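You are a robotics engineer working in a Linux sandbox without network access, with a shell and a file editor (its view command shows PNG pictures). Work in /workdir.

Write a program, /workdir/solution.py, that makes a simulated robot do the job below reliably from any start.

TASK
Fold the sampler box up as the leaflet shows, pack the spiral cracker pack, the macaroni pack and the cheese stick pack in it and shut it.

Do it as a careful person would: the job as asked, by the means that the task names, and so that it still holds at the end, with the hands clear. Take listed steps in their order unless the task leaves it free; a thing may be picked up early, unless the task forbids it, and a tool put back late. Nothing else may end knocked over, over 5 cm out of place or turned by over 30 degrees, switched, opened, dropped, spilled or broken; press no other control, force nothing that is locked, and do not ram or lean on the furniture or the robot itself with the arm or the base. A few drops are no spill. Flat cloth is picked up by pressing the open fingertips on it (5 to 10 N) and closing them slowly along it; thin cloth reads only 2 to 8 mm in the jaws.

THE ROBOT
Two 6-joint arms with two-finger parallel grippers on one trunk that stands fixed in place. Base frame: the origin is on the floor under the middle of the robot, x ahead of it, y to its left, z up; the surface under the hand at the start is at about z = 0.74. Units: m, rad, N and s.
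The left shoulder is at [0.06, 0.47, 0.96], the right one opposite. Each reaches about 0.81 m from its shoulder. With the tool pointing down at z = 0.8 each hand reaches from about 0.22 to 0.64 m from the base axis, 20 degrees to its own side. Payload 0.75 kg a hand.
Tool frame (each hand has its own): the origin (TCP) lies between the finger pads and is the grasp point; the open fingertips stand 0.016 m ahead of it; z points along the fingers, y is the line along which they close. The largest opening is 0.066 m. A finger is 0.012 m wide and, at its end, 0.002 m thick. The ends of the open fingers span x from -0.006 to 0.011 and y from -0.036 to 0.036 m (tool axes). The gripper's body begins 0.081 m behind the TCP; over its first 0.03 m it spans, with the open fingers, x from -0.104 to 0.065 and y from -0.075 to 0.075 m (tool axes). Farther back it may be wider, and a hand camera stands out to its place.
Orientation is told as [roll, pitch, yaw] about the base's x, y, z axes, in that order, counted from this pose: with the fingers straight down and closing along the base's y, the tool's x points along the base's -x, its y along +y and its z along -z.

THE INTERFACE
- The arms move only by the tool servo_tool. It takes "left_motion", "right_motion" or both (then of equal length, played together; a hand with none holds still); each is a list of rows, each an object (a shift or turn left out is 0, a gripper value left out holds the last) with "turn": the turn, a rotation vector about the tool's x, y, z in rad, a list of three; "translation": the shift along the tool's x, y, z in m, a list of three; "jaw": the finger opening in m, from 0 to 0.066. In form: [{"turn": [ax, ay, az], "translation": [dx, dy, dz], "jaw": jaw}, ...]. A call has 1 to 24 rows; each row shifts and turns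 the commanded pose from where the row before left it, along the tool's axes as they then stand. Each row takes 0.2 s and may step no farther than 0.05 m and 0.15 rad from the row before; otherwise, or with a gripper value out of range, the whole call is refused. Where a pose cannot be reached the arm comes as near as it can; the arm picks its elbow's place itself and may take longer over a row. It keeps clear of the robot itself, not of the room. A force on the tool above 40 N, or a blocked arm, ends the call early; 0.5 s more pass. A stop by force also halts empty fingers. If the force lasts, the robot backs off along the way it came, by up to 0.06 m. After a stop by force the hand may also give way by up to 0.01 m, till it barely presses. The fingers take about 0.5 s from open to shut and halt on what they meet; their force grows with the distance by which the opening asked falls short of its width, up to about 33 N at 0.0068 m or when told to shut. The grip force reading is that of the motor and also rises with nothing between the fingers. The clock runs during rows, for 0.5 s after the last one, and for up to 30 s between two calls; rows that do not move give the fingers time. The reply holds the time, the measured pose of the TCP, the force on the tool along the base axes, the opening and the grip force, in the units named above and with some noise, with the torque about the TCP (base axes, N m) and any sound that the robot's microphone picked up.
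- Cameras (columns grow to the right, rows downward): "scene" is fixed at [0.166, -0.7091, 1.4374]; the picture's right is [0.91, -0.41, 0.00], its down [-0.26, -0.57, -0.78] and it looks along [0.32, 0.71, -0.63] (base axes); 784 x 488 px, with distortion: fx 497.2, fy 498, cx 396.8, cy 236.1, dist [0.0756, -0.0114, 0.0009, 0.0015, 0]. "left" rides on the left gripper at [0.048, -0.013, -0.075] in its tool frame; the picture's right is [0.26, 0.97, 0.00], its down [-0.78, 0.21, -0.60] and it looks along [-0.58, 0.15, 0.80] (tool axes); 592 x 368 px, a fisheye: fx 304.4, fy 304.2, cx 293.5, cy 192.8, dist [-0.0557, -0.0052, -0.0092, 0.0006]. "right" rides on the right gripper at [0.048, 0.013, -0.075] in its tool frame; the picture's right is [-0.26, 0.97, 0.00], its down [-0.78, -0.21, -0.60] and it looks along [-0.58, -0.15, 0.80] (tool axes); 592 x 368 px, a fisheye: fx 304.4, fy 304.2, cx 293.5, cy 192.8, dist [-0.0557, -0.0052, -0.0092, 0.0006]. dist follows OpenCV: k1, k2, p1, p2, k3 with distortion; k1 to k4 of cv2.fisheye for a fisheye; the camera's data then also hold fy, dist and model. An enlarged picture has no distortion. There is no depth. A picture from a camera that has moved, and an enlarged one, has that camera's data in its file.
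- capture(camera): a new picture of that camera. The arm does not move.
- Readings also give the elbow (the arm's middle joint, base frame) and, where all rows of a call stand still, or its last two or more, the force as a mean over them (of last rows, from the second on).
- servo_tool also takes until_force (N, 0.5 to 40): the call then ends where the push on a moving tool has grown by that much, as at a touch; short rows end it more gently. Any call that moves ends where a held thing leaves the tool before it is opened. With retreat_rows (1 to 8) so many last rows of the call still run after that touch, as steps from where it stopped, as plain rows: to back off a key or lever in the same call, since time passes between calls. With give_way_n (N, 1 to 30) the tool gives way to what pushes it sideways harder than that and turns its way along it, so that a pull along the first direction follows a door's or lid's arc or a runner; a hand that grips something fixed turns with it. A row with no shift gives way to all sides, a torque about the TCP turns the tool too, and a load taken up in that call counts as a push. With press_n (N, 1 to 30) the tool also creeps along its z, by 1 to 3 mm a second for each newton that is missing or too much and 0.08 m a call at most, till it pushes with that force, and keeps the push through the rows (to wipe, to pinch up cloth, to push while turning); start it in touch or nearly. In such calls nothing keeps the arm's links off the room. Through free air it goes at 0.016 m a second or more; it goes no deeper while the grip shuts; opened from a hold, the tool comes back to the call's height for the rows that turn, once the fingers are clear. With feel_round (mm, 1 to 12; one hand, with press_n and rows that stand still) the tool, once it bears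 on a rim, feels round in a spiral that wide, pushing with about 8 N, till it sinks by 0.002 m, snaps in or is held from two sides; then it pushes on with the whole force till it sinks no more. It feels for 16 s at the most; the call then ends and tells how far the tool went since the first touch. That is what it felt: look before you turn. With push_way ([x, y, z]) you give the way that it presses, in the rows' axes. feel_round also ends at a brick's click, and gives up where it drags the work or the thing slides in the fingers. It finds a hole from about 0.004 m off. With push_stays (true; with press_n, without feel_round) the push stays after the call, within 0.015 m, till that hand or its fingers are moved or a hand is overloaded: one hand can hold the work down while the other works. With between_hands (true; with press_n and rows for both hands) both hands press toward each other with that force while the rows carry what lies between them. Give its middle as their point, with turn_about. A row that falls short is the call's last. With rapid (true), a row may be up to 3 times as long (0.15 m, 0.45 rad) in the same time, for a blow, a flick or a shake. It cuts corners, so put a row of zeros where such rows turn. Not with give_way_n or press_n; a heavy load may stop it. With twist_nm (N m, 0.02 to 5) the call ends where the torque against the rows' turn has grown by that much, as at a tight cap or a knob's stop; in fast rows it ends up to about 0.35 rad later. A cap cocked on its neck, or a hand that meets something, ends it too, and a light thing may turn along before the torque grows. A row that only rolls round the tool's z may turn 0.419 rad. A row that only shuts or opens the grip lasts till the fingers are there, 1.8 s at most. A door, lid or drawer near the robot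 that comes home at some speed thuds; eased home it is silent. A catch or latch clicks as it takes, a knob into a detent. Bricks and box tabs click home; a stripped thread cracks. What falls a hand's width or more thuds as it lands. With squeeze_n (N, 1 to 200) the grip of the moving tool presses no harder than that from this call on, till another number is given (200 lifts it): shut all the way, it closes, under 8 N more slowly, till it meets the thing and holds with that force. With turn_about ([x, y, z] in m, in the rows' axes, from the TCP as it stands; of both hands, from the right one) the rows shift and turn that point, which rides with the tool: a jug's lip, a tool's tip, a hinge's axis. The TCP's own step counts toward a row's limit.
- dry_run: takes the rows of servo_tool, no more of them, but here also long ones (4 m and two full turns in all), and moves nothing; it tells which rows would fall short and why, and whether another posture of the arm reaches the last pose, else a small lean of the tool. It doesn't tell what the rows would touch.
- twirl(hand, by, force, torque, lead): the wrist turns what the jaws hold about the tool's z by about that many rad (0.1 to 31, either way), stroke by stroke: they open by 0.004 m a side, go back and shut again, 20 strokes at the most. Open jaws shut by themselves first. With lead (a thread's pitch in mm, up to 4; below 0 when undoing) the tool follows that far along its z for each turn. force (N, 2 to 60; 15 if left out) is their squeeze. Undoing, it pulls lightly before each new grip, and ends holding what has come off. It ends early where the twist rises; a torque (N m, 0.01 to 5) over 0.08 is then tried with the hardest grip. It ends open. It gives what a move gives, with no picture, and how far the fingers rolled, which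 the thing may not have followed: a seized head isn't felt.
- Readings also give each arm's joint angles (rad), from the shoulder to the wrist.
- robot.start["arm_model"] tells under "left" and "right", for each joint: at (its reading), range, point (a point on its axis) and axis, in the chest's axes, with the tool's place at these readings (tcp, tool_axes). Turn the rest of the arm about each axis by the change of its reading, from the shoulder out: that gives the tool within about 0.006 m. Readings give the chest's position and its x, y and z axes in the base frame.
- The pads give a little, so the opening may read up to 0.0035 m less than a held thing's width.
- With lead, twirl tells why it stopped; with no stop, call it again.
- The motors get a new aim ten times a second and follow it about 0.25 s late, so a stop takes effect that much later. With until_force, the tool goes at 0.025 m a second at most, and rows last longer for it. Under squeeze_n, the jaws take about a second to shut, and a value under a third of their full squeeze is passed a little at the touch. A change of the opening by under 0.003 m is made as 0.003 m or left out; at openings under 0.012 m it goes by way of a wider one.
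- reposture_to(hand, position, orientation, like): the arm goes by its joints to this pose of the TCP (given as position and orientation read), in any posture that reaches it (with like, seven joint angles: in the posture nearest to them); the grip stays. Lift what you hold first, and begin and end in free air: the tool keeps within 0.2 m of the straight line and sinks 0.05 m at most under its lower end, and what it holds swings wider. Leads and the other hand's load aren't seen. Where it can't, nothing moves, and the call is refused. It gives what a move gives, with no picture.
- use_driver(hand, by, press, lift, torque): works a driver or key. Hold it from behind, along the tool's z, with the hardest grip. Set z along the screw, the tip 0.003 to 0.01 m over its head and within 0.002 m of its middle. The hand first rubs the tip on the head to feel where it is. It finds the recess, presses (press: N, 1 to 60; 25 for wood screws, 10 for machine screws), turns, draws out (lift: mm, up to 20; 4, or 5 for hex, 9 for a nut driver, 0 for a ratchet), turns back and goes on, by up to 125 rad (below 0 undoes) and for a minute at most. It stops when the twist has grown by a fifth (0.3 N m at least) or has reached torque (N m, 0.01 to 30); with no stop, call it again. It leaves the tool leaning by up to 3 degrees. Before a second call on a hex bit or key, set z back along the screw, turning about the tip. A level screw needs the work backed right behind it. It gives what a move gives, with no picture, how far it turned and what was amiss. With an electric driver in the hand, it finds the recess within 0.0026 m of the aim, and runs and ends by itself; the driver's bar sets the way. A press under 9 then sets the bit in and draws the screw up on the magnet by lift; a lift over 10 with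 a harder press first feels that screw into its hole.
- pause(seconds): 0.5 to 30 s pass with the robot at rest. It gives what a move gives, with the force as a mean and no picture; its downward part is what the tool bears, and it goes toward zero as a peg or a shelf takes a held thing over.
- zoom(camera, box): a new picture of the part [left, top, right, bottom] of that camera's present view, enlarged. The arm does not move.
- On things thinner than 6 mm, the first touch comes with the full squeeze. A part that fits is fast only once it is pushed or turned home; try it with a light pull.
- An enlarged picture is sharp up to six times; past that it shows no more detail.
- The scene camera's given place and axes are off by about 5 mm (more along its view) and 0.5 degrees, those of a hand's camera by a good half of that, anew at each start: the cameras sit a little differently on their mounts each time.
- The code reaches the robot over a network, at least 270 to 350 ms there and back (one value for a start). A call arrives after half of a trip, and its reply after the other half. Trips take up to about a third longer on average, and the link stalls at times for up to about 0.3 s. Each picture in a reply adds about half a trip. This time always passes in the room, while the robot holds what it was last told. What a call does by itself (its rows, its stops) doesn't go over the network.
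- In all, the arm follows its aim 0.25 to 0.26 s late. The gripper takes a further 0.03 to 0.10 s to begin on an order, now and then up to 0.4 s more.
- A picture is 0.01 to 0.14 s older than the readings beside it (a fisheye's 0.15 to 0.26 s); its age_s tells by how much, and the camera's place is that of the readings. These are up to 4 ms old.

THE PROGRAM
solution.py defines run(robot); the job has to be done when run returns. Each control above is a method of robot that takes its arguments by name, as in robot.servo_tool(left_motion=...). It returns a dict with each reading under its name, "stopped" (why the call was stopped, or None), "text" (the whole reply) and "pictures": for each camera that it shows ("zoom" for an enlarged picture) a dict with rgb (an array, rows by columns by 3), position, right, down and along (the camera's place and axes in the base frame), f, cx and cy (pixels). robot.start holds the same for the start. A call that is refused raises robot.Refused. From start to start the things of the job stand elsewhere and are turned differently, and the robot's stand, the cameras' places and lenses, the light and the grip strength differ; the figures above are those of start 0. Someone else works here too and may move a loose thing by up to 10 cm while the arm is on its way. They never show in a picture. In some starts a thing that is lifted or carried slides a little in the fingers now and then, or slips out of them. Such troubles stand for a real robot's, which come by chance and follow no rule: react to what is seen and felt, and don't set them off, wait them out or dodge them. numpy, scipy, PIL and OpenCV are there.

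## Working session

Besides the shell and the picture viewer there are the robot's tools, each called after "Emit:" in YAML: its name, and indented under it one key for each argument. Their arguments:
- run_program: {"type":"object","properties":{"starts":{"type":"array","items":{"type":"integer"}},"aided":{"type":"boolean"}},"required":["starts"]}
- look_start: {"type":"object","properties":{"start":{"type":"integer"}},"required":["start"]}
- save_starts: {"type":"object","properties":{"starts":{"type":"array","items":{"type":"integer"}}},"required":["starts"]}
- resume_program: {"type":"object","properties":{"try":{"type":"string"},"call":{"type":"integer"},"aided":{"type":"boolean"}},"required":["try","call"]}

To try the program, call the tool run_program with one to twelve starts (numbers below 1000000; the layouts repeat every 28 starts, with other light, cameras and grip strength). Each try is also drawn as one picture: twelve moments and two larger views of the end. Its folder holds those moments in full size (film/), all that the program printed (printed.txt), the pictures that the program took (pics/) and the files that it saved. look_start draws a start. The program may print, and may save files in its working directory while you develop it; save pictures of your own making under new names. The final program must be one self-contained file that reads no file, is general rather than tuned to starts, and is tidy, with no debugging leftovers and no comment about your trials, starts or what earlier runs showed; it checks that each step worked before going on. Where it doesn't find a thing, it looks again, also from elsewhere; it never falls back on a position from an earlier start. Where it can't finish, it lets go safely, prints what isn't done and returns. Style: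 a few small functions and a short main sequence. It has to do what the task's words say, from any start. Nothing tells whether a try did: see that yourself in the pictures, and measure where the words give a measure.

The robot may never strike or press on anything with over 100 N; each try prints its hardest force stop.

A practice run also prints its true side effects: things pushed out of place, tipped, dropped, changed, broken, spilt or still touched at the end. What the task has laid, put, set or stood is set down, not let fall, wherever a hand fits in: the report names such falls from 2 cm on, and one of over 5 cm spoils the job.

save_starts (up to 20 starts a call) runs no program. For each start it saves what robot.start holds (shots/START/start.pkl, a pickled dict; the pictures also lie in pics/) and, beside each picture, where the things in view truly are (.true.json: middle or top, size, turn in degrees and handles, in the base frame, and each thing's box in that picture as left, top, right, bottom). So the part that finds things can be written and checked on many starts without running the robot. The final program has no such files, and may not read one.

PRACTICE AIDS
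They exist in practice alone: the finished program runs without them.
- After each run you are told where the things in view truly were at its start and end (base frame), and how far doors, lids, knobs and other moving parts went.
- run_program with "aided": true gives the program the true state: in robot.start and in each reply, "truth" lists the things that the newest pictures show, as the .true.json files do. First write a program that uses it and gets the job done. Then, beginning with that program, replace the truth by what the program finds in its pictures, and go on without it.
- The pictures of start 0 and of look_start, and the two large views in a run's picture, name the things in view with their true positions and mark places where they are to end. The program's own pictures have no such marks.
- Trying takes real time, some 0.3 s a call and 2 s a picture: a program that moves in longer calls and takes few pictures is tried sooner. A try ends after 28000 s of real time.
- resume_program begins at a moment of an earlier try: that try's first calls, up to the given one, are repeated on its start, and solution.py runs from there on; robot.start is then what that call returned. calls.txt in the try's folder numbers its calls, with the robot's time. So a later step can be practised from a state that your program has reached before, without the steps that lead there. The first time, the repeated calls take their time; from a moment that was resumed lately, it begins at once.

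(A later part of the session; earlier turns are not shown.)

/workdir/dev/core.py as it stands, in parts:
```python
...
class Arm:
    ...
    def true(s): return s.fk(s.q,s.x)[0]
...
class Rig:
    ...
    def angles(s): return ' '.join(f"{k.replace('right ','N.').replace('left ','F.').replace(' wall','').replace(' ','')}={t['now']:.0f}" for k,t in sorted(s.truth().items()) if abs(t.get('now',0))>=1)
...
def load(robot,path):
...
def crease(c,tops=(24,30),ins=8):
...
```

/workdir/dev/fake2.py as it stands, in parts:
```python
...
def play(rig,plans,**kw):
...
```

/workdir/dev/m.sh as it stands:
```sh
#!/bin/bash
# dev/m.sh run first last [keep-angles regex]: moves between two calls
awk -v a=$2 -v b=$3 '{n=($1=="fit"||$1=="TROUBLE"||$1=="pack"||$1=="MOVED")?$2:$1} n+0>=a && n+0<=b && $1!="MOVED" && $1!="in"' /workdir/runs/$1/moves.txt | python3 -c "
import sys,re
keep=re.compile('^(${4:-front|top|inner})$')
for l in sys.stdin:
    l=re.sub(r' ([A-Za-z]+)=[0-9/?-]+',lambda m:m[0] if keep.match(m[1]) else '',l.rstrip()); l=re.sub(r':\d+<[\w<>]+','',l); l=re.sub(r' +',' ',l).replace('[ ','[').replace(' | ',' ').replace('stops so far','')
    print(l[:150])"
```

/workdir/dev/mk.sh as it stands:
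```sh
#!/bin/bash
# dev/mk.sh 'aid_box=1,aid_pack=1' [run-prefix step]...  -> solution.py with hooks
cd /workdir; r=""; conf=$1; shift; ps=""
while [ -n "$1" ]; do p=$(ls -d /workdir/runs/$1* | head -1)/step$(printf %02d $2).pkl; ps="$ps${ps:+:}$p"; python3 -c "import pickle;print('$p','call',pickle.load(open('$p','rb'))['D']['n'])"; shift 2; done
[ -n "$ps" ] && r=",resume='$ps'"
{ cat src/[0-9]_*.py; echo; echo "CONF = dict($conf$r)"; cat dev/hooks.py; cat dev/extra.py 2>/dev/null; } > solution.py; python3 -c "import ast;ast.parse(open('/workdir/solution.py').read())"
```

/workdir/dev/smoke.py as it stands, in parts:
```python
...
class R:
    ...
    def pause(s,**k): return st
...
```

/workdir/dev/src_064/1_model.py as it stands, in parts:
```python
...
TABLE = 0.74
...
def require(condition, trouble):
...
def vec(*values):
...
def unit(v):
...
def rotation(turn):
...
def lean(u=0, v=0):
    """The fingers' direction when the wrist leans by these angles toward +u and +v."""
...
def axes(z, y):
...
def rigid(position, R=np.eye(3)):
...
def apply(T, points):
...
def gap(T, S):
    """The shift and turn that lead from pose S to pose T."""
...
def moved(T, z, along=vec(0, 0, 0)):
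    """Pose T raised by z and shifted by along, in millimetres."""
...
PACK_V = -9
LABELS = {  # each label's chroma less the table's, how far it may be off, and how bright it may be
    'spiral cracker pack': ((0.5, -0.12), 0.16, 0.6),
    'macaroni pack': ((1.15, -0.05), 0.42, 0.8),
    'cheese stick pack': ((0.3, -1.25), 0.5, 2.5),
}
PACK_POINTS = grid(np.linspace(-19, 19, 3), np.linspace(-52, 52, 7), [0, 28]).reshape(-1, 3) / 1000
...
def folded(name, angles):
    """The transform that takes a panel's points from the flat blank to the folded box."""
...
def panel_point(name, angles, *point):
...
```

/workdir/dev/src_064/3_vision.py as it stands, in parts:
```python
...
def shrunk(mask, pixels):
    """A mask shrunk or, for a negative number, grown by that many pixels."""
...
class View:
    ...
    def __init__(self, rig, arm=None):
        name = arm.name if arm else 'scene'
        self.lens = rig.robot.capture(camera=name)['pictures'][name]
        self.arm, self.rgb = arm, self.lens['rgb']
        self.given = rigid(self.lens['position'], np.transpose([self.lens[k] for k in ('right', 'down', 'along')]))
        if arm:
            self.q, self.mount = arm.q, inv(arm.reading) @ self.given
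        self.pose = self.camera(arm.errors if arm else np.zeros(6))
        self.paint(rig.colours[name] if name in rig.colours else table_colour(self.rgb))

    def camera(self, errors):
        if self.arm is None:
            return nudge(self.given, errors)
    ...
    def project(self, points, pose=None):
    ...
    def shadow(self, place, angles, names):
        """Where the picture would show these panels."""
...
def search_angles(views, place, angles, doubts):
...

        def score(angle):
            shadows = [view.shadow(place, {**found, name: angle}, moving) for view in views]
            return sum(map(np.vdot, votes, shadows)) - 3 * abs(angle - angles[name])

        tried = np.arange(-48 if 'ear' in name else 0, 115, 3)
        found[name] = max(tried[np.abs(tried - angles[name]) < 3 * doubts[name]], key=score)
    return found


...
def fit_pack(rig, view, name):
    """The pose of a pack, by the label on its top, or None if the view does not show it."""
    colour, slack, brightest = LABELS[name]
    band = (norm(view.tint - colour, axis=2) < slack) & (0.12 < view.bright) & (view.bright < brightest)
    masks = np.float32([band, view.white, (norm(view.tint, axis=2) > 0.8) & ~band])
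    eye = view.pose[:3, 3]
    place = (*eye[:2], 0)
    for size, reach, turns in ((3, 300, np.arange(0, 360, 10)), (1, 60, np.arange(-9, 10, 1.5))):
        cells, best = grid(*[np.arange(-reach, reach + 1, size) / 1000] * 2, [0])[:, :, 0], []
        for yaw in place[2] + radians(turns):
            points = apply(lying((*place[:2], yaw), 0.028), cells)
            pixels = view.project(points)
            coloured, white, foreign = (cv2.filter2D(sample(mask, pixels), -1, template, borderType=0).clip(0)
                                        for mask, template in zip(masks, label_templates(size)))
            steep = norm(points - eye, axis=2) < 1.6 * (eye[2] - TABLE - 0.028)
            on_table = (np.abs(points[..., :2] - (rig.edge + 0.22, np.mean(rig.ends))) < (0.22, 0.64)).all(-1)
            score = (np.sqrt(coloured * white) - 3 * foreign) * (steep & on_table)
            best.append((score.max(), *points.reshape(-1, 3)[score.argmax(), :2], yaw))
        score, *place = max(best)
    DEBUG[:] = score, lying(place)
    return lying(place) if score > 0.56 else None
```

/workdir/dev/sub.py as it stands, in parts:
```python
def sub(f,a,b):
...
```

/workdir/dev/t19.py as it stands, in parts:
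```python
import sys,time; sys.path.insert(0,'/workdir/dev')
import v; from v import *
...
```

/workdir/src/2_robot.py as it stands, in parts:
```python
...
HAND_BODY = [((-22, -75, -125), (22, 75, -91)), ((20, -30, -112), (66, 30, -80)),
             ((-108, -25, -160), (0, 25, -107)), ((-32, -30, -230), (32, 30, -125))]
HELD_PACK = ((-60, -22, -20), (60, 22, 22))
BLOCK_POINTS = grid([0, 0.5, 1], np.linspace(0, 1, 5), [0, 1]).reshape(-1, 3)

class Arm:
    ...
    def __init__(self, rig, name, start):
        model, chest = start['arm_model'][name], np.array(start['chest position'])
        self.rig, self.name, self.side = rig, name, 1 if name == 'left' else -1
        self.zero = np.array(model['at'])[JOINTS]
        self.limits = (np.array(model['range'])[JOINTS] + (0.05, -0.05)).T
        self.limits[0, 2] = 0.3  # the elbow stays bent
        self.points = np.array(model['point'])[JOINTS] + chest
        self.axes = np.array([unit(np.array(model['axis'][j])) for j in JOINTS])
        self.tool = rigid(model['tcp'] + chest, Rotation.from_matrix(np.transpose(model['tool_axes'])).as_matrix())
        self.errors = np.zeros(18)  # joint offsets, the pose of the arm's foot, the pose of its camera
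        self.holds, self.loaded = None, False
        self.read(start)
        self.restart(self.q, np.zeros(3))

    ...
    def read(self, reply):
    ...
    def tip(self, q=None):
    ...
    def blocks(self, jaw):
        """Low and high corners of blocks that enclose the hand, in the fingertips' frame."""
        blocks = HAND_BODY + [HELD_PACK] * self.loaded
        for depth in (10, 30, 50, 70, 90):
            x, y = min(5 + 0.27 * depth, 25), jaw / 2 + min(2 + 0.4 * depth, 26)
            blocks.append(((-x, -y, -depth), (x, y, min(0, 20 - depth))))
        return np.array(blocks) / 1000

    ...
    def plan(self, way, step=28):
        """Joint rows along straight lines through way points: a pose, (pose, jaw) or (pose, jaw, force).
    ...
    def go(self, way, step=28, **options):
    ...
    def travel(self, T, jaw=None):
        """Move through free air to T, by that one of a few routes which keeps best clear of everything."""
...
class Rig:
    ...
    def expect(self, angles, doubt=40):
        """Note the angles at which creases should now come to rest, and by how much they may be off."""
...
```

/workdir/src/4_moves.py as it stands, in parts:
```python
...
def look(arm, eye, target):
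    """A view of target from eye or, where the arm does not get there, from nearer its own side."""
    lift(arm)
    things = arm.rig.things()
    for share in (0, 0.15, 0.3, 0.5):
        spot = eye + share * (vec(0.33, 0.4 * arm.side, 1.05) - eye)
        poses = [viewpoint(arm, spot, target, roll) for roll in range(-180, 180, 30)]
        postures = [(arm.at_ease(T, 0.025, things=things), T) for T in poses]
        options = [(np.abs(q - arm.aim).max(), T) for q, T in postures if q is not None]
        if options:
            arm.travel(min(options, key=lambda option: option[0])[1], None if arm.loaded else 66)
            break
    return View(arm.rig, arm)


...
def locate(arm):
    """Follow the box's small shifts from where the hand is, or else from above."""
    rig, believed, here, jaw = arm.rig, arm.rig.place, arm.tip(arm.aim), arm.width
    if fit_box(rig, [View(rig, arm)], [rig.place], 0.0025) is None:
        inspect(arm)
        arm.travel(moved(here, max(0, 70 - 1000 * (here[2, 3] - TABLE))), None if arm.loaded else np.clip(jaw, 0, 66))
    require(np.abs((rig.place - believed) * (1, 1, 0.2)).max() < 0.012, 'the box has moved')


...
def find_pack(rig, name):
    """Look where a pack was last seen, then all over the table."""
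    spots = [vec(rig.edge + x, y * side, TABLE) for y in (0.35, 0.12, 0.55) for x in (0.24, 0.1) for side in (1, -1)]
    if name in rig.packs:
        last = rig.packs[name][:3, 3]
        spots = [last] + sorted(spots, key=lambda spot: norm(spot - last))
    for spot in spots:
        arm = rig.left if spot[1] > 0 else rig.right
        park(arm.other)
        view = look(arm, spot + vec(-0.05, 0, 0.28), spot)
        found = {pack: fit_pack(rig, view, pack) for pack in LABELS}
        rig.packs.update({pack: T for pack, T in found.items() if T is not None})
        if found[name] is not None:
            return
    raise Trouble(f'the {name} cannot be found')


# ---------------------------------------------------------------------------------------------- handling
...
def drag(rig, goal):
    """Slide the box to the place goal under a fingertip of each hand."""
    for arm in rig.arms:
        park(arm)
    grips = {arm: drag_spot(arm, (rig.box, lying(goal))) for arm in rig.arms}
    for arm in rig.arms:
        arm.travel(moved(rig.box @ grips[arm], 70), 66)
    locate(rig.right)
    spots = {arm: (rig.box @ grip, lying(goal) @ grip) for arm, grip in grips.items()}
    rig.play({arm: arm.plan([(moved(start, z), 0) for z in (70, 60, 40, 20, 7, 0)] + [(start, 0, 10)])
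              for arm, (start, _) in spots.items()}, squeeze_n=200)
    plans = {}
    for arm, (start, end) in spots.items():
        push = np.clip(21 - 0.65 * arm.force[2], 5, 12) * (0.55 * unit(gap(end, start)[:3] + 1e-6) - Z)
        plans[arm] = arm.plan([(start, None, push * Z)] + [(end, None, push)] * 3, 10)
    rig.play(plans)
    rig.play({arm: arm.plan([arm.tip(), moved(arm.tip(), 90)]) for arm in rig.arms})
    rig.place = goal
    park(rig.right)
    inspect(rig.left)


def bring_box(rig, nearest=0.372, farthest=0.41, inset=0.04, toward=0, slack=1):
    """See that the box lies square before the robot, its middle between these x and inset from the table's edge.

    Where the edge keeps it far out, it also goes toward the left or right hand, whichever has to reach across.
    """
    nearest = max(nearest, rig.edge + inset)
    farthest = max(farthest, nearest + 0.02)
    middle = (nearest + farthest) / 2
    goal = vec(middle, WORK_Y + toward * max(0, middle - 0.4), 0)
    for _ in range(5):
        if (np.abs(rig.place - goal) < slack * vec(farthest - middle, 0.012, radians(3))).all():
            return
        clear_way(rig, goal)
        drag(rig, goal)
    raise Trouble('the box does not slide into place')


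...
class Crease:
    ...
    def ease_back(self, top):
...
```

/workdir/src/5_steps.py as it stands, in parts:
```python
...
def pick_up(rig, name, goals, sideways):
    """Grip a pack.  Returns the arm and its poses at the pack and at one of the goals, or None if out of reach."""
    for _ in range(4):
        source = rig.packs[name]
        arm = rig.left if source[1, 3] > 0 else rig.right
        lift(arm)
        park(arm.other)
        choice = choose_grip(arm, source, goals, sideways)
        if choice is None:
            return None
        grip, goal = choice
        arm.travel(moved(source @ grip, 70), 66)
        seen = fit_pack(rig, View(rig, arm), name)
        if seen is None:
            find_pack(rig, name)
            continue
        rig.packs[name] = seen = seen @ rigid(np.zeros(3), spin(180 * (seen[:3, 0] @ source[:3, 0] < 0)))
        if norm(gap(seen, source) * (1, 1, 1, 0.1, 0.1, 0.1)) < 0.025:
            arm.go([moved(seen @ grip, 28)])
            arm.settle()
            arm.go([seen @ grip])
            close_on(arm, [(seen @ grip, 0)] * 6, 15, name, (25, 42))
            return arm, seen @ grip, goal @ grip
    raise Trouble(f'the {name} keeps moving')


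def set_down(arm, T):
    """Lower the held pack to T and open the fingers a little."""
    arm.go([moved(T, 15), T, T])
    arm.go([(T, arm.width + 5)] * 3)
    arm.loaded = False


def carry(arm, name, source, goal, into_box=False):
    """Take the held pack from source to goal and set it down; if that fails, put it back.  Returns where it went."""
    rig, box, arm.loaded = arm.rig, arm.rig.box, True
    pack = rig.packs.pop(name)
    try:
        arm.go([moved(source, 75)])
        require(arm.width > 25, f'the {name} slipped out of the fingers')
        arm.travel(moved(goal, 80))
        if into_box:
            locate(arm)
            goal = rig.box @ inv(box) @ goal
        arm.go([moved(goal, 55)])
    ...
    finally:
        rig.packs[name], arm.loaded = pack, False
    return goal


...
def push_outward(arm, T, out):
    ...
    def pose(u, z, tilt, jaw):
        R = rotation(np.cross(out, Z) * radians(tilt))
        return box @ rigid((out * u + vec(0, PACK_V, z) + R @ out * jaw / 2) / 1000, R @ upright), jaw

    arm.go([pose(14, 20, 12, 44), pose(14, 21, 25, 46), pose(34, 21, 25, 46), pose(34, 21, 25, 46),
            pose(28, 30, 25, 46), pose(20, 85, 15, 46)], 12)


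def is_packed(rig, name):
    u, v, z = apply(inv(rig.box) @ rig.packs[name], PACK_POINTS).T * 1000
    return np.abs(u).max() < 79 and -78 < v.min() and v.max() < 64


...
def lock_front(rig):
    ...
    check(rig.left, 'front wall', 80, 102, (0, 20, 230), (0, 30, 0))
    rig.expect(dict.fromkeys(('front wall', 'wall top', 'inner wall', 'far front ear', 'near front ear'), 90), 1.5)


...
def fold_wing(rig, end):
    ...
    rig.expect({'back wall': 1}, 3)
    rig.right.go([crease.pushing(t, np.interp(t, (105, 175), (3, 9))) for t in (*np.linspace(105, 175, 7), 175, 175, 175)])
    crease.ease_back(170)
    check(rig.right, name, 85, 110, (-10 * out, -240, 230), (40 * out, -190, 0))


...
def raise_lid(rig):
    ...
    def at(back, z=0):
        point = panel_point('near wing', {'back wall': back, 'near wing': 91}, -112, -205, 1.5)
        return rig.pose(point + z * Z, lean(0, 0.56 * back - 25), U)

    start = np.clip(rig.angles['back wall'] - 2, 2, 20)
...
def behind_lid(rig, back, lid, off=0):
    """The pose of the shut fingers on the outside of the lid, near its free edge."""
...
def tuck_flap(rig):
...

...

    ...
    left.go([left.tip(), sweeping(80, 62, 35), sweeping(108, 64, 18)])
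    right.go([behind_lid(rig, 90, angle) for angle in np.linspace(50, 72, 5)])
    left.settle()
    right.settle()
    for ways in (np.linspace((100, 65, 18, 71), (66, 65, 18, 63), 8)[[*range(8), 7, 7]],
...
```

```bash
cd /workdir; for f in runs/0[56]*/log.txt; do grep -H "^1[67] .*lid\|^END" $f | grep lid | cut -c1-200; done; grep -h "raise_lid" runs/06*/moves.txt | sed -E 's/:[0-9]+<[a-z_<>]+//; s/(Ff|Nf|Fb|Nb|top|inner|front|flap)=[0-9-]+ //g; s/ +/ /g' | cut -c1-140 | tail -40
```

```text
runs/061_start0/log.txt:16 raise the lid @515 t=1137 real=388 F=92 N=92 Nf=90 Fb=93 Nb=93 front=90 top=91 inner=88 Nw=93 (409,36,-0.3)
runs/061_start0/log.txt:17 shut the lid @546 t=1220 real=467 F=92 N=92 Nf=90 Fb=93 Nb=93 front=90 top=90 inner=89 back=17 Nw=89 flap=57 (410,35,0.0)
runs/062_start1/log.txt:16 raise the lid @536 t=1158 real=786 F=91 N=92 Ff=90 Nf=90 Fb=95 Nb=92 front=90 top=93 inner=86 back=1 Nw=92 (411,34,-0.8)
runs/062_start24/log.txt:16 raise the lid @561 t=1192 real=821 F=92 N=91 Ff=90 Nf=90 Fb=94 Nb=93 front=90 top=92 inner=87 (395,35,-0.3)
runs/062_start24/log.txt:17 shut the lid @604 t=1287 real=886 F=92 N=91 Ff=90 Nf=90 Fb=94 Nb=93 front=90 top=92 inner=87 Nw=90 flap=56 (395,34,-0.4)
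runs/064_start20/log.txt:16 raise the lid @544 t=1228 real=857 F=92 N=92 Fb=94 Nb=93 front=90 top=92 inner=87 Fw=93 Nw=92 (428,38,-0.4)
runs/064_start20/log.txt:17 shut the lid @561 t=1268 real=889 F=92 N=92 Fb=94 Nb=93 front=90 top=92 inner=87 back=13 Nw=87 flap=56 (429,38,-0.4)
521 raise_lid r[-78 -200 42] e[4 4 6] F[1 1 2] w35.2 g0 | F=92 N=92 Nw=93 (409,36,-0.4) 
522 close_on r[-81 -201 40] e[1 3 4] F[-1 0 2] w2.2 g17 | F=92 N=92 Nw=90 (409,36,-0.4) 
523 raise_lid r[-82 -92 129] e[-0 -1 1] F[-5 -9 -3] w2.2 g17 | F=92 N=92 back=67 lid=-1 Nw=91 (409,35,-0.2) 
525 raise_lid r[-82 -132 154] e[-0 1 5] F[-2 -2 -4] w24.2 g0 | F=92 N=92 back=15 lid=-1 Nw=88 (409,36,-0.2) 
526 raise_lid r[-83 -132 198] e[-1 0 5] F[1 -0 -2] w24.2 g0 | F=92 N=92 back=15 lid=-1 Nw=88 (409,36,-0.2) 
 TROUBLE 528 the back wall stands at 15 degrees check:1392 | F=92 N=92 back=15 Nw=88 flap=57
538 travel r[-80 -190 114] e[2 5 6] F[-3 -3 -0] w36.3 g0 | F=92 N=92 back=15 lid=-1 Nw=88 (409,36,-0.3) 
539 raise_lid r[-79 -189 65] e[2 6 7] F[1 0 2] w36.3 g0 | F=92 N=92 back=15 lid=-1 Nw=88 (409,36,-0.3) 
540 close_on r[-82 -191 63] e[-0 4 4] F[-0 -1 2] w2.6 g5 | F=92 N=92 back=15 lid=-1 Nw=91 (409,36,-0.2) 
541 raise_lid r[-81 -92 130] e[1 -1 1] F[-6 -9 -2] w2.6 g6 | F=92 N=92 back=68 Nw=91 (410,35,-0.2) 
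543 raise_lid r[-80 -133 154] e[2 1 5] F[-1 -2 -2] w24.0 g0 | F=92 N=92 back=17 lid=-1 Nw=89 (410,35,0.1) 
544 raise_lid r[-79 -131 198] e[1 2 4] F[-0 -1 -3] w24.0 g0 | F=92 N=92 back=17 lid=-1 Nw=89 (410,35,0.1) 
 TROUBLE 623 the box cannot be made out inspect:858<drag:1015<bring_box:1035<raise_lid:1464 | F=92 N=90 back=6 lid=-2 Fw=93 Nw=92 flap=56
568 travel r[-82 -205 91] e[-0 -2 5] F[1 0 2] w35.2 g0 | F=92 N=91 Nw=93 (395,35,-0.3) 
 fit 569 locate 0.8 m65 t0.006 err [ 0.3 -1. 0.2] Ff=81/90 Nb=62/93 inner=90?/87
570 raise_lid r[-81 -204 42] e[1 -0 7] F[1 2 2] w35.2 g0 | F=92 N=91 Nw=93 (395,35,-0.3) 
571 close_on r[-82 -205 41] e[-1 -1 5] F[-0 1 2] w2.4 g8 | F=92 N=91 lid=-1 Nw=90 (395,35,-0.3) 
572 raise_lid r[-81 -94 133] e[-0 -3 5] F[-4 -10 -1] w2.4 g8 | F=92 N=91 lid=4 Nw=91 (395,35,-0.3) 
573 settle r[-81 -91 130] e[0 -0 2] F[-5 -10 -1] w2.4 g8 | F=92 N=91 lid=4 Nw=91 (395,35,-0.3) 
574 settle r[-81 -90 130] e[0 1 2] F[-3 -8 1] w2.4 g7 | F=92 N=91 lid=5 Nw=91 (395,35,-0.3) 
575 settle r[-81 -90 129] e[0 1 1] F[-4 -8 1] w2.4 g8 | F=92 N=91 lid=7 Nw=91 (395,35,-0.3) 
577 raise_lid r[-81 -134 146] e[1 -0 -2] F[-1 -2 -3] w24.4 g0 | F=92 N=91 lid=-1 Nw=92 (395,35,-0.3) 
578 raise_lid r[-80 -133 183] e[1 1 -3] F[-0 0 -3] w24.4 g0 | F=92 N=91 back=11 Nw=92 (395,35,-0.3) 
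 TROUBLE 580 the back wall stands at 11 degrees check:1482 | F=92 N=91 back=11 Nw=92
594 travel r[-80 -197 102] e[1 2 1] F[-1 -2 1] w35.6 g0 | F=92 N=91 lid=-1 Nw=92 (395,34,-0.3) 
 fit 595 locate 0.8 m70 t0.002 err [-1.3 1.9 -0.4] Ff=81/90 Nb=62/93 inner=90?/87
596 raise_lid r[-81 -197 53] e[1 2 2] F[0 1 1] w35.6 g0 | F=92 N=91 lid=-1 Nw=92 (395,34,-0.3) 
597 close_on r[-83 -198 50] e[-1 0 -1] F[1 0 2] w2.4 g13 | F=92 N=91 lid=-1 Nw=89 (394,34,-0.5) 
598 raise_lid r[-83 -93 125] e[-1 -2 -3] F[-5 -10 -0] w2.4 g13 | F=92 N=91 Nw=91 (395,34,-0.5) 
599 settle r[-82 -91 127] e[-1 0 -2] F[-5 -11 -2] w2.4 g13 | F=92 N=91 Nw=91 (395,34,-0.5) 
601 raise_lid r[-80 -133 150] e[2 1 2] F[0 -2 -2] w24.4 g0 | F=92 N=91 back=19 Nw=90 (395,34,-0.4) 
602 raise_lid r[-79 -130 191] e[1 3 1] F[0 -1 -3] w24.4 g0 | F=92 N=91 Nw=90 (395,34,-0.5) 
551 travel r[-78 -201 93] e[3 3 7] F[-4 -3 1] w35.2 g0 | F=92 N=92 Nw=92 (428,38,-0.3) 
 fit 552 locate 0.6 m69 w0.00 err [-0.6 1.3 -0.3] 
553 raise_lid r[-79 -201 43] e[3 3 7] F[1 1 1] w35.2 g0 | F=92 N=92 Fw=93 Nw=92 (428,38,-0.3) 
554 close_on r[-79 -202 40] e[2 2 4] F[-0 0 2] w2.2 g12 | F=92 N=92 Fw=93 Nw=93 (428,38,-0.3) 
555 raise_lid r[-80 -92 131] e[1 -1 3] F[-5 -9 -2] w2.2 g12 | F=92 N=92 back=64 lid=2 Fw=93 Nw=92 (429,38,-0.2) 
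556 settle r[-80 -91 129] e[1 0 1] F[-4 -8 0] w2.2 g12 | F=92 N=92 back=64 lid=3 Fw=93 Nw=92 (429,38,-0.2) 
558 raise_lid r[-82 -131 153] e[0 2 5] F[-3 -3 -0] w24.2 g0 | F=92 N=92 back=13 Nw=87 (429,38,-0.4) 
559 raise_lid r[-85 -131 196] e[-3 1 3] F[1 1 -3] w24.2 g0 | F=92 N=92 back=13 Nw=87 (429,38,-0.4) 
```

```bash
cd /workdir; grep -h "drag\|STOP" runs/064_start25/moves.txt | grep -v "fit\|travel" | sed -E 's/:[0-9]+<[a-z_<>]+//; s/ [A-Za-z]+=[0-9-]+//g; s/ +/ /g' | cut -c1-170 | head -40; python3 - <<'E'
import json,glob,numpy as np
ys=[]
for f in glob.glob('/workdir/shots/*/pics/*scene*.true.json')+glob.glob('/workdir/shots/*/*scene*.true.json'):
    d=json.load(open(f)); d=d if isinstance(d,list) else d.get('things',d)
    t=[x for x in d if 'table' in x['name'] or 'desk' in x['name'] or 'counter' in x['name']]
    for x in d:
        if 'pack' in x['name']: ys.append((x['centre'][1],f.split('/')[3]))
ys.sort(); print(len(ys),ys[:5],ys[-5:])
E
grep -h gauge runs/06[1-4]*/log.txt | head -30
```

```text
96 drag l[1 155 4] e[1 -5 0] F[6 1 22] w0.0 g17 r[2 -203 3] e[2 -3 -1] F[-1 1 12] w0.0 g16 | (407,-24,-36.5) 
97 drag l[-31 169 7] e[0 0 0] F[-8 -0 2] w0.0 g17 r[16 -181 3] e[0 0 0] F[1 3 -1] w0.0 g0 | (407,-3,-29.6) 
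 TROUBLE 97 stopped in row 7 (right hand): the force on the tool passed its limit at 40 N (the readings are from after the stop); the commanded pose is now the measured o
112 drag l[2 159 3] e[2 -1 -0] F[-2 1 22] w0.0 g17 r[46 -206 2] e[-4 -6 -1] F[0 -1 20] w0.0 g17 | (409,-2,-29.3) 
113 drag l[-18 164 7] e[0 0 0] F[-7 1 0] w0.0 g17 r[53 -191 3] e[0 0 0] F[2 5 1] w0.3 g0 | (405,11,-25.3) 
 TROUBLE 113 stopped in row 5 (right hand): the force on the tool passed its limit at 40 N (the readings are from after the stop); the commanded pose is now the measured 
128 drag l[1 161 2] e[1 1 -1] F[-4 1 24] w0.0 g17 r[-2 -207 2] e[-2 -7 -2] F[-2 -2 21] w0.0 g17 | (406,8,-25.0) 
129 drag l[-97 160 3] e[4 3 -0] F[8 -0 5] w0.0 g17 r[50 -170 3] e[-2 -1 -1] F[-4 -3 10] w0.0 g18 | (400,33,-7.5) 
130 drag l[-96 163 90] e[0 3 -3] F[-1 1 -3] w0.0 g17 r[48 -173 92] e[-2 -3 -1] F[-0 -1 -3] w0.0 g18 | (400,33,-7.4) 
138 drag l[1 160 3] e[1 0 -0] F[-1 2 20] w0.0 g18 r[-4 -206 2] e[-4 -6 -1] F[-3 -4 24] w0.0 g17 | (400,33,-7.4) 
139 drag l[-32 161 3] e[6 5 -0] F[9 1 8] w0.0 g18 r[6 -203 3] e[-2 -2 -0] F[-6 -3 12] w0.0 g16 | (393,36,-2.9) 
140 drag l[-30 162 90] e[2 0 -3] F[-1 1 -3] w0.0 g17 r[5 -205 89] e[-1 -2 -4] F[-0 -1 -3] w0.0 g17 | (393,35,-2.9) 
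369 drag l[-3 -7 4] e[-3 3 0] F[-1 3 18] w0.0 g16 r[-3 -198 2] e[-3 2 -1] F[-1 -1 14] w0.0 g15 | (391,37,5.9) 
370 drag l[-6 -13 4] e[-4 1 0] F[-2 9 17] w0.0 g16 r[-22 -206 2] e[-0 -3 -1] F[10 1 9] w0.0 g16 | (389,31,3.4) 
371 drag l[-9 -7 94] e[-2 6 -0] F[-1 1 -3] w0.0 g16 r[-23 -204 96] e[-1 2 3] F[-1 -0 -3] w0.0 g16 | (388,32,3.4) 
415 drag l[-3 -6 3] e[-3 4 -1] F[-3 4 19] w0.0 g17 r[-3 -197 2] e[-3 3 -1] F[0 1 13] w0.0 g17 | (387,39,5.9) 
416 drag l[0 -17 4] e[-3 -0 1] F[-5 8 14] w0.0 g16 r[-19 -207 2] e[-2 -2 -1] F[10 2 9] w0.0 g17 | (391,31,2.4) 
417 drag l[-3 -12 92] e[-3 5 -2] F[-0 0 -3] w0.0 g17 r[-21 -206 97] e[-2 1 4] F[-1 -0 -3] w0.0 g17 | (391,31,2.4) 
 TROUBLE 621 the box cannot be made out inspect:877<drag:1038<bring_box:1066<put_in:1296 |
 TROUBLE 679 the box has moved locate:1038<bring_box:1066<put_in:1296 |
STOPPED 698 there is no way to move the spiral cracker pack
84 [(-0.493, '3'), (-0.479, '6'), (-0.454, '15'), (-0.445, '21'), (-0.431, '20')] [(0.466, '22'), (0.473, '4'), (0.48, '23'), (0.496, '11'), (0.549, '5')]
  gauge [ 4.3 -2.5 -0.1] edge 0.312 [-0.75  0.61] [ 0.658 -0.248  0.16 ]
  gauge [-1.4  0.2  0.1] edge 0.208 [-0.8   0.72] [ 0.542 -0.164  0.256]
  gauge [ 2.2  0.2 -0.3] edge 0.21 [-0.8   0.58] [ 0.542 -0.196  0.116]
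  gauge [ 5.6 -0.2  0.1] edge 0.36 [-0.8   0.57] [ 0.716 -0.272  0.12 ]
  gauge [-0.7 -0.3  0.1] edge 0.358 [-0.75  0.54] [ 0.698 -0.308  0.04 ]
  gauge [ 5.6 -1.  -0.1] edge 0.262 [-0.75  0.55] [ 0.6   -0.184  0.096]
  gauge [4.  1.  0.1] edge 0.312 [-0.7  0.6] [ 0.662 -0.252  0.152]
  gauge [-0.3  3.4 -0. ] edge 0.208 [-0.59  0.7 ] [ 0.542 -0.16   0.256]
  gauge [ 1.   1.1 -0.1] edge 0.296 [-0.58  0.71] [ 0.631 -1.     1.   ]
  gauge [ 2.4 -2.9 -0.1] edge 0.312 [-0.6  0.7] [ 0.65  -0.16   0.252]
  gauge [ 3.6 -1.7 -0. ] edge 0.362 [-0.75  0.55] [ 0.708 -0.296  0.116]
```

```bash
cd /workdir; ls shots/5 shots/5/pics | head -20; python3 - <<'E'
import json,glob,numpy as np
E='2212221001201122022230210113'
r=[]
for f in glob.glob('/workdir/shots/*/pics/*scene*.true.json'):
    d=json.load(open(f)); d=d if isinstance(d,list) else d.get('things',d); s=int(f.split('/')[3])
    for x in d:
        if 'pack' in x['name']: r.append((round(x['centre'][0]-(.205+.05*int(E[s%28])),3),x['centre'][1],x['yaw'],s))
r.sort(); print(r[:6],r[-6:]); print([x['name'] for x in d])
E
```

```text
shots/5:
pics
start.pkl

shots/5/pics:
000_left.json
000_left.png
000_left.true.json
000_right.json
000_right.png
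000_right.true.json
000_scene.json
000_scene.png
000_scene.true.json
[(0.056, -0.301, 180.0, 22), (0.07, 0.441, 17.0, 17), (0.075, -0.331, 163.0, 10), (0.086, 0.204, 148.0, 25), (0.087, -0.408, 4.0, 24), (0.089, -0.346, 160.0, 23)] [(0.343, 0.328, -178.0, 23), (0.347, 0.273, -86.0, 24), (0.352, 0.319, -70.0, 26), (0.361, 0.355, -43.0, 4), (0.369, 0.186, 34.0, 13), (0.376, 0.303, 14.0, 1)]
['sampler box', 'spiral cracker pack', 'sampler box inside', 'macaroni pack', 'cheese stick pack', 'sampler box right lid wing', 'sampler box right back ear', 'sampler box lid', 'sampler box back wall', 'sampler box lid flap', 'sampler box left lid wing', 'sampler box right side', 'sampler box right front ear', 'sampler box left back ear', 'sampler box inner wall', 'sampler box wall top']
```

```bash
cd /workdir; for r in 061_start0 062_start24; do n=$(grep "^17 shut" runs/$r/log.txt | grep -o "@[0-9]*" | tr -d @); dev/m.sh $r $n $((n+24)) 'back|lid|flap'; done; grep -l "tuck_flap" runs/*/moves.txt
```

```text
 fit 546 inspect FAIL (409,36,-0.2) err [-1. 1. -0.2]
 fit 546 inspect ok (410,34,0.1) err [-0.1 -0.8 0.1] back=19/17
547 travel r[-0 -357 205] e[-0 1 4] F[-5 1 0] w0.0 g0 back=17 lid=-1 flap=57 (410,35,0.0)
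548 shut_lid r[3 -243 47] e[3 5 6] F[-3 -1 2] w0.0 g0 back=25 flap=58 (410,35,0.0)
549 shut_lid r[4 7 141] e[4 -0 9] F[-6 -6 1] w0.0 g0 back=91 lid=45 flap=58 (410,35,-0.2)
550 shut_lid l[0 107 63] e[0 -1 -1] F[0 1 -2] w45.1 g0 back=91 lid=46 flap=58 (410,35,-0.2)
551 shut_lid r[4 34 102] e[4 3 8] F[-5 -6 2] w0.0 g0 back=91 lid=68 flap=58 (410,35,-0.2)
552 settle r[-2 32 96] e[-2 1 2] F[1 1 3] w0.0 g0 back=91 lid=70 flap=57 (410,35,-0.2)
553 settle r[-3 30 92] e[-3 -0 -1] F[-5 -5 1] w0.0 g0 back=91 lid=72 flap=57 (410,35,0.2)
554 settle r[1 31 94] e[1 -0 -0] F[-7 -6 3] w0.0 g0 back=91 lid=71 flap=57 (410,35,-0.2)
555 shut_lid l[3 67 66] e[3 1 1] F[-4 6 1] w45.1 g0 r[5 20 108] e[5 -3 -3] F[6 5 -1] w0.0 g0 back=85 lid=70 flap=103 (411,32,-0.0)
556 shut_lid l[-0 67 59] e[-0 -1 -1] F[5 -3 -2] w45.1 g0 r[5 30 89] e[5 -2 -0] F[-5 -6 2] w0.0 g0 back=86 lid=79 flap=92 (412,22,0.6)
557 shut_lid l[-4 70 60] e[-4 -4 -0] F[5 -4 -2] w45.1 g0 r[4 35 73] e[4 -1 -1] F[-5 -5 2] w0.0 g0 back=87 lid=86 flap=92 (412,21,0.6)
558 shut_lid l[-2 116 97] e[-2 1 -3] F[5 -2 -2] w45.1 g0 back=87 lid=86 flap=92 (412,21,0.6)
559 shut_lid r[6 37 55] e[6 -1 0] F[-5 -6 2] w0.0 g0 back=88 lid=93 flap=86 (412,21,0.6)
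560 settle r[-0 37 52] e[-0 -1 -3] F[6 6 -2] w0.0 g0 back=88 lid=94 flap=85 (412,21,0.6)
561 settle r[-2 38 51] e[-2 -0 -4] F[6 5 -3] w0.0 g0 back=88 lid=95 flap=85 (412,21,0.7)
562 settle r[-2 38 54] e[-2 -0 -1] F[-1 -1 -2] w0.0 g0 back=88 lid=95 flap=85 (411,21,0.4)
564 lift r[-2 38 95] e[-1 -1 -0] F[0 0 -3] w0.0 g0 back=88 lid=95 flap=85 (411,21,0.4)
565 travel r[-116 -452 263] e[-5 1 3] F[4 0 2] w0.0 g0 back=88 lid=95 flap=85 (411,21,0.4)
567 travel l[-25 103 101] e[1 2 1] F[5 -4 -2] w45.1 g0 lid=95 flap=85 (411,21,0.1)
 fit 568 inspect FAIL (410,34,0.1) err [-1. 13.2 -0. ]
 fit 568 inspect FAIL (411,21,0.1) err [0. 0. 0.] back=87?/- lid=93?/95 flap=87?/85
569 withdraw l[-26 116 101] e[-0 -0 -0] F[3 -4 -2] w65.1 g0 lid=95 flap=85 (411,21,0.1)
570 withdraw l[-43 127 134] e[1 2 -1] F[2 -3 -2] w65.1 g0 lid=95 flap=85 (411,21,0.1)
 fit 604 inspect 0.4 m187 t0.005 err [-0.7 -0.4 -0.1] back=19/-
605 travel r[3 -321 126] e[3 5 4] F[-4 -0 1] w27.2 g0 flap=56 (395,34,-0.5)
606 shut_lid r[5 -261 19] e[5 5 3] F[-4 -2 3] w0.0 g26 flap=56 (395,34,-0.5)
607 shut_lid r[4 9 135] e[4 1 2] F[-4 -6 2] w0.0 g25 lid=46 flap=56 (395,34,-0.3)
608 shut_lid l[1 107 65] e[1 -1 1] F[0 1 -3] w43.2 g0 back=91 lid=47 flap=56 (395,34,-0.7)
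609 shut_lid r[4 33 96] e[4 2 2] F[-5 -7 1] w0.0 g26 lid=69 flap=56 (395,35,-0.9)
610 settle l[-0 109 63] e[-0 1 -1] F[4 -3 -2] w43.2 g0 lid=69 flap=56 (395,35,-0.9)
611 settle l[1 110 63] e[1 2 -1] F[3 -1 -2] w43.2 g0 lid=69 flap=56 (395,35,-0.9)
612 settle l[-1 107 64] e[-1 -1 0] F[1 -1 -2] w43.2 g0 lid=69 flap=56 (395,35,-0.9)
613 settle r[1 31 91] e[1 0 -3] F[6 6 -2] w0.0 g26 lid=71 flap=56 (395,34,-0.3)
614 settle r[0 29 93] e[0 -1 -0] F[7 5 -3] w0.0 g26 lid=70 flap=56 (395,34,-0.3)
615 settle r[-0 31 94] e[-0 -0 -0] F[5 5 -2] w0.0 g26 lid=70 flap=56 (395,34,-0.3)
616 shut_lid l[0 65 66] e[0 -1 1] F[-4 6 1] w43.2 g0 r[-1 22 110] e[-1 -1 -0] F[6 6 -1] w0.0 g26 lid=69 flap=97 (395,28,-0.9)
617 shut_lid l[1 70 56] e[1 2 -4] F[6 -2 -5] w43.2 g0 r[1 34 102] e[1 2 13] F[-6 -9 6] w0.0 g26 lid=68 flap=98 (397,28,-0.3)
618 shut_lid l[-3 68 61] e[-3 -6 1] F[5 -3 -3] w43.2 g0 r[1 36 78] e[1 0 4] F[-5 -8 2] w0.0 g26 lid=82 flap=93 (396,23,-1.7)
619 shut_lid l[-1 113 99] e[-1 -2 -1] F[4 -2 -2] w43.2 g0 lid=82 flap=93 (396,23,-1.7)
620 shut_lid r[1 39 62] e[1 1 5] F[-5 -5 3] w0.0 g26 lid=89 flap=90 (396,23,-1.7)
621 settle r[-1 39 57] e[-1 1 1] F[-5 -6 3] w0.0 g26 lid=91 flap=88 (396,23,-1.2)
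622 settle r[-2 39 55] e[-2 1 -1] F[2 2 3] w0.0 g26 lid=92 flap=88 (396,23,-1.1)
623 settle r[-2 38 54] e[-2 -0 -2] F[3 5 0] w0.0 g26 lid=92 flap=87 (396,23,-1.1)
625 lift r[-3 37 90] e[-2 -1 -5] F[0 0 -4] w0.0 g26 lid=93 flap=87 (396,23,-1.1)
626 travel r[-94 -454 258] e[-3 1 -2] F[4 1 2] w0.0 g26 lid=93 flap=87 (396,23,-1.1)
627 travel l[-32 91 109] e[-3 -1 -1] F[-1 0 3] w66.0 g0 lid=93 flap=87 (396,23,-1.1)
 fit 628 inspect 0.5 m143 t0.027 err [-3.3 -1.4 -0.2] back=80/- lid=84/93 flap=33?/87
 TROUBLE 628 the lid stands at 84 degrees check:1520 lid=93 flap=87
runs/064_start20/moves.txt
```

```bash
cd /workdir; cp -r src dev/src_073; cat > /tmp/e1.py <<'E'
import sys; sys.path.insert(0,'/workdir/dev')
from sub import sub
# held pack
sub(2,"HELD_PACK = ((-60, -22, -20), (60, 22, 22))\n","")
sub(2,"        self.holds, self.loaded = None, False\n","        self.holds = self.load = None  # where it pins the box; points of the pack that it carries\n")
sub(2,"        blocks = HAND_BODY + [HELD_PACK] * self.loaded\n","        blocks = HAND_BODY + ([] if self.load is None else [(1000 * self.load.min(0), 1000 * self.load.max(0))])\n")
sub(3,"""        self.pose = self.camera(arm.errors if arm else np.zeros(6))
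""","""        self.pose = self.camera(arm.errors if arm else np.zeros(6))
        if arm and arm.load is not None:
            outline = cv2.convexHull(np.int32(self.project(apply(arm.tip(), arm.load))))
            self.rgb = self.rgb * shrunk(cv2.fillConvexPoly(np.ones_like(self.rgb), outline, (0, 0, 0)), 8)
""")
sub(4,"[1], None if arm.loaded else 66)","[1], 66 if arm.load is None else None)")
sub(4,"""        arm.travel(moved(here, max(0, 70 - 1000 * (here[2, 3] - TABLE))), None if arm.loaded else np.clip(jaw, 0, 66))""",
"""        arm.travel(moved(here, max(0, 70 - 1000 * (here[2, 3] - TABLE))), jaw)""")
sub(4,"""    rig, believed, here, jaw = arm.rig, arm.rig.place, arm.tip(arm.aim), arm.width
""","""    rig, believed, here = arm.rig, arm.rig.place, arm.tip(arm.aim)
    jaw = np.clip(arm.width, 0, 66) if arm.load is None else None
""")
sub(5,"    arm.loaded = False\n","    arm.load = None\n")
sub(5,"""    rig, box, arm.loaded = arm.rig, arm.rig.box, True
    pack = rig.packs.pop(name)
""","""    rig, box, pack = arm.rig, arm.rig.box, arm.rig.packs.pop(name)
    arm.load = apply(inv(source) @ pack, PACK_POINTS)
""")
sub(5,"rig.packs[name], arm.loaded = pack, False","rig.packs[name], arm.load = pack, None")
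# packs
sub(3,"< (0.22, 0.64)).all(-1)","< (0.2, 0.605)).all(-1)")
sub(4,"""        found = {pack: fit_pack(rig, view, pack) for pack in LABELS}
        rig.packs.update({pack: T for pack, T in found.items() if T is not None})
        if found[name] is not None:
            return
""","""        found = {pack: fit_pack(rig, view, pack) for pack in LABELS}
        for pack, T in found.items():
            if T is not None and (pack == name or norm(gap(T, rig.packs.get(pack, T))[:3]) < 0.13):
                rig.packs[pack] = T
        if found[name] is not None:
            return
""")
sub(5,"        arm.travel(moved(source @ grip, 70), 66)\n","        arm.travel(moved(source @ grip, 70), 50 if norm(gap(source, rig.box)[:2]) < 0.085 else 66)\n")
sub(5,"""        R = rotation(np.cross(out, Z) * radians(tilt))
        return box @ rigid((out * u + vec(0, PACK_V, z) + R @ out * jaw / 2) / 1000, R @ upright), jaw

    arm.go([pose(14, 20, 12, 44), pose(14, 21, 25, 46), pose(34, 21, 25, 46), pose(34, 21, 25, 46),
            pose(28, 30, 25, 46), pose(20, 85, 15, 46)], 12)
""","""        R = rotation(np.cross(upright[:, 2], out) * radians(tilt))
        return box @ rigid((out * u + vec(0, PACK_V, z) + R @ out * jaw / 2) / 1000, R @ upright), jaw

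    arm.go([pose(14, 20, 12, 44), pose(14, 21, 25, 46), pose(32, 21, 25, 46), pose(32, 21, 25, 46),
            pose(26, 30, 25, 46), pose(20, 85, 15, 46)], 12)
""")
sub(5,"np.abs(u).max() < 79 and -78 < v.min() and v.max() < 64","np.abs(u).max() < 84 and -80 < v.min() and v.max() < 66")
# wings and lid
sub(5,"""175, 175, 175)])
    crease.ease_back(170)""","""175)])
    rig.pause(1.5)
    crease.ease_back(170)""")
sub(5,"""        point = panel_point('near wing', {'back wall': back, 'near wing': 91}, -112, -205, 1.5)
        return rig.pose(point + z * Z, lean(0, 0.56 * back - 25), U)
""","""        wing = folded('near wing', {'back wall': back, 'near wing': np.interp(back, (0, 30), (95, 101))})
        normal, fingers = wing[:3, 2], lean(0, 0.56 * back - 25)
        return rig.pose(apply(wing, vec(-112, -205, 1.5)) + z * Z, unit(fingers - normal * (fingers @ normal)), normal)
""")
sub(5,"""    right.go([behind_lid(rig, 90, angle) for angle in np.linspace(50, 72, 5)])
""","""    right.go([behind_lid(rig, 90, angle) for angle in np.linspace(50, 72, 5)])
    require(gap(right.tip(), behind_lid(rig, 90, 72))[2] < 0.025, 'the wings do not go into the box')
""")
sub(5,"""    rig.expect(dict.fromkeys(('front wall', 'wall top', 'inner wall', 'far front ear', 'near front ear'), 90), 1.5)
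""","""    rig.expect(dict.fromkeys(('front wall', 'wall top', 'inner wall', 'far front ear', 'near front ear'), 90), 0)
    rig.expect(dict.fromkeys(('far side', 'near side'), 91.5), 0)
""")
sub(3,"""        def score(angle):
            shadows = [view.shadow(place, {**found, name: angle}, moving) for view in views]
            return sum(map(np.vdot, votes, shadows)) - 3 * abs(angle - angles[name])

        tried = np.arange(-48 if 'ear' in name else 0, 115, 3)
        found[name] = max(tried[np.abs(tried - angles[name]) < 3 * doubts[name]], key=score)
    return found
""","""        def score(option):
            shadows = [view.shadow(place, option, moving) for view in views]
            return sum(map(np.vdot, votes, shadows)) - 3 * abs(option[name] - angles[name])

        tried = range(-48 if 'ear' in name else 0, 115, 3)
        options = [{**found, name: angle} for angle in tried if abs(angle - angles[name]) < 3 * doubts[name]]
        if name == 'back wall' and doubts['lid'] > 5:
            options += [{**option, 'lid': angle, 'flap': 56} for option in options for angle in (0, 20, 45)]
        found = max(options, key=score)
    return found
""")
# drag
sub(4,"""    rig.play(plans)
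    rig.play({arm: arm.plan([arm.tip(), moved(arm.tip(), 90)]) for arm in rig.arms})
    rig.place = goal
""","""    rig.place = (rig.place + goal) / 2
    with suppress(Trouble):  # where a finger jams, the box has come only part of the way
        rig.play(plans)
        rig.place = goal
    rig.play({arm: arm.plan([arm.tip(), moved(arm.tip(), 90)]) for arm in rig.arms})
""")
sub(4,"    for _ in range(5):\n        if (np.abs(rig.place - goal)","    for _ in range(8):\n        if (np.abs(rig.place - goal)")
E
python3 /tmp/e1.py; grep -n "loaded" src/*.py dev/hooks.py dev/fake2.py dev/smoke.py; python3 - <<'E'
exec(open('/workdir/src/1_model.py').read())
for side in (1,-1):
  for out in (U,-U):
    up=axes(lean(0,18*side),U); print(np.round(np.cross(out,Z),2), np.round(np.cross(up[:,2],out),2))
print(folded('near wing',{'near wing':95})[:3,2])
E
```

```text
[ 0. -1.  0.] [ 0.   -0.95  0.31]
[0. 1. 0.] [ 0.    0.95 -0.31]
[ 0. -1.  0.] [ 0.   -0.95 -0.31]
[0. 1. 0.] [-0.    0.95  0.31]
[ 0.9961947   0.         -0.08715574]
```

```bash
cd /workdir; dev/mk.sh 'aid_box=0,aid_pack=0'; python3 dev/smoke.py 2>&1 | tail -3; timeout 500 python3 dev/fake2.py 2 9 2>&1 | tail -12 | cut -c1-200
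```

```text
stopped enough
    fold the near side up | pinch:1125<break_in<stand_up lplat=0.007
    fold the near side up | bear:989<pinch<break_in lplat=0.007
    fold the near side up | pinch:1125<break_in<stand_up lplat=0.007
    fold the near side up | bear:989<pinch<break_in lplat=0.007
  robot 766s calls 265 pics 65 cpu 5s
START 9
    place [0.382 0.034 0.   ] edge 0.255
    fold the near side up | pinch:1125<break_in<stand_up lplat=0.007
    fold the near side up | bear:989<pinch<break_in lplat=0.007
    fold the near side up | pinch:1125<break_in<stand_up lplat=0.007
    fold the near side up | bear:989<pinch<break_in lplat=0.007
  robot 770s calls 265 pics 65 cpu 5s
```

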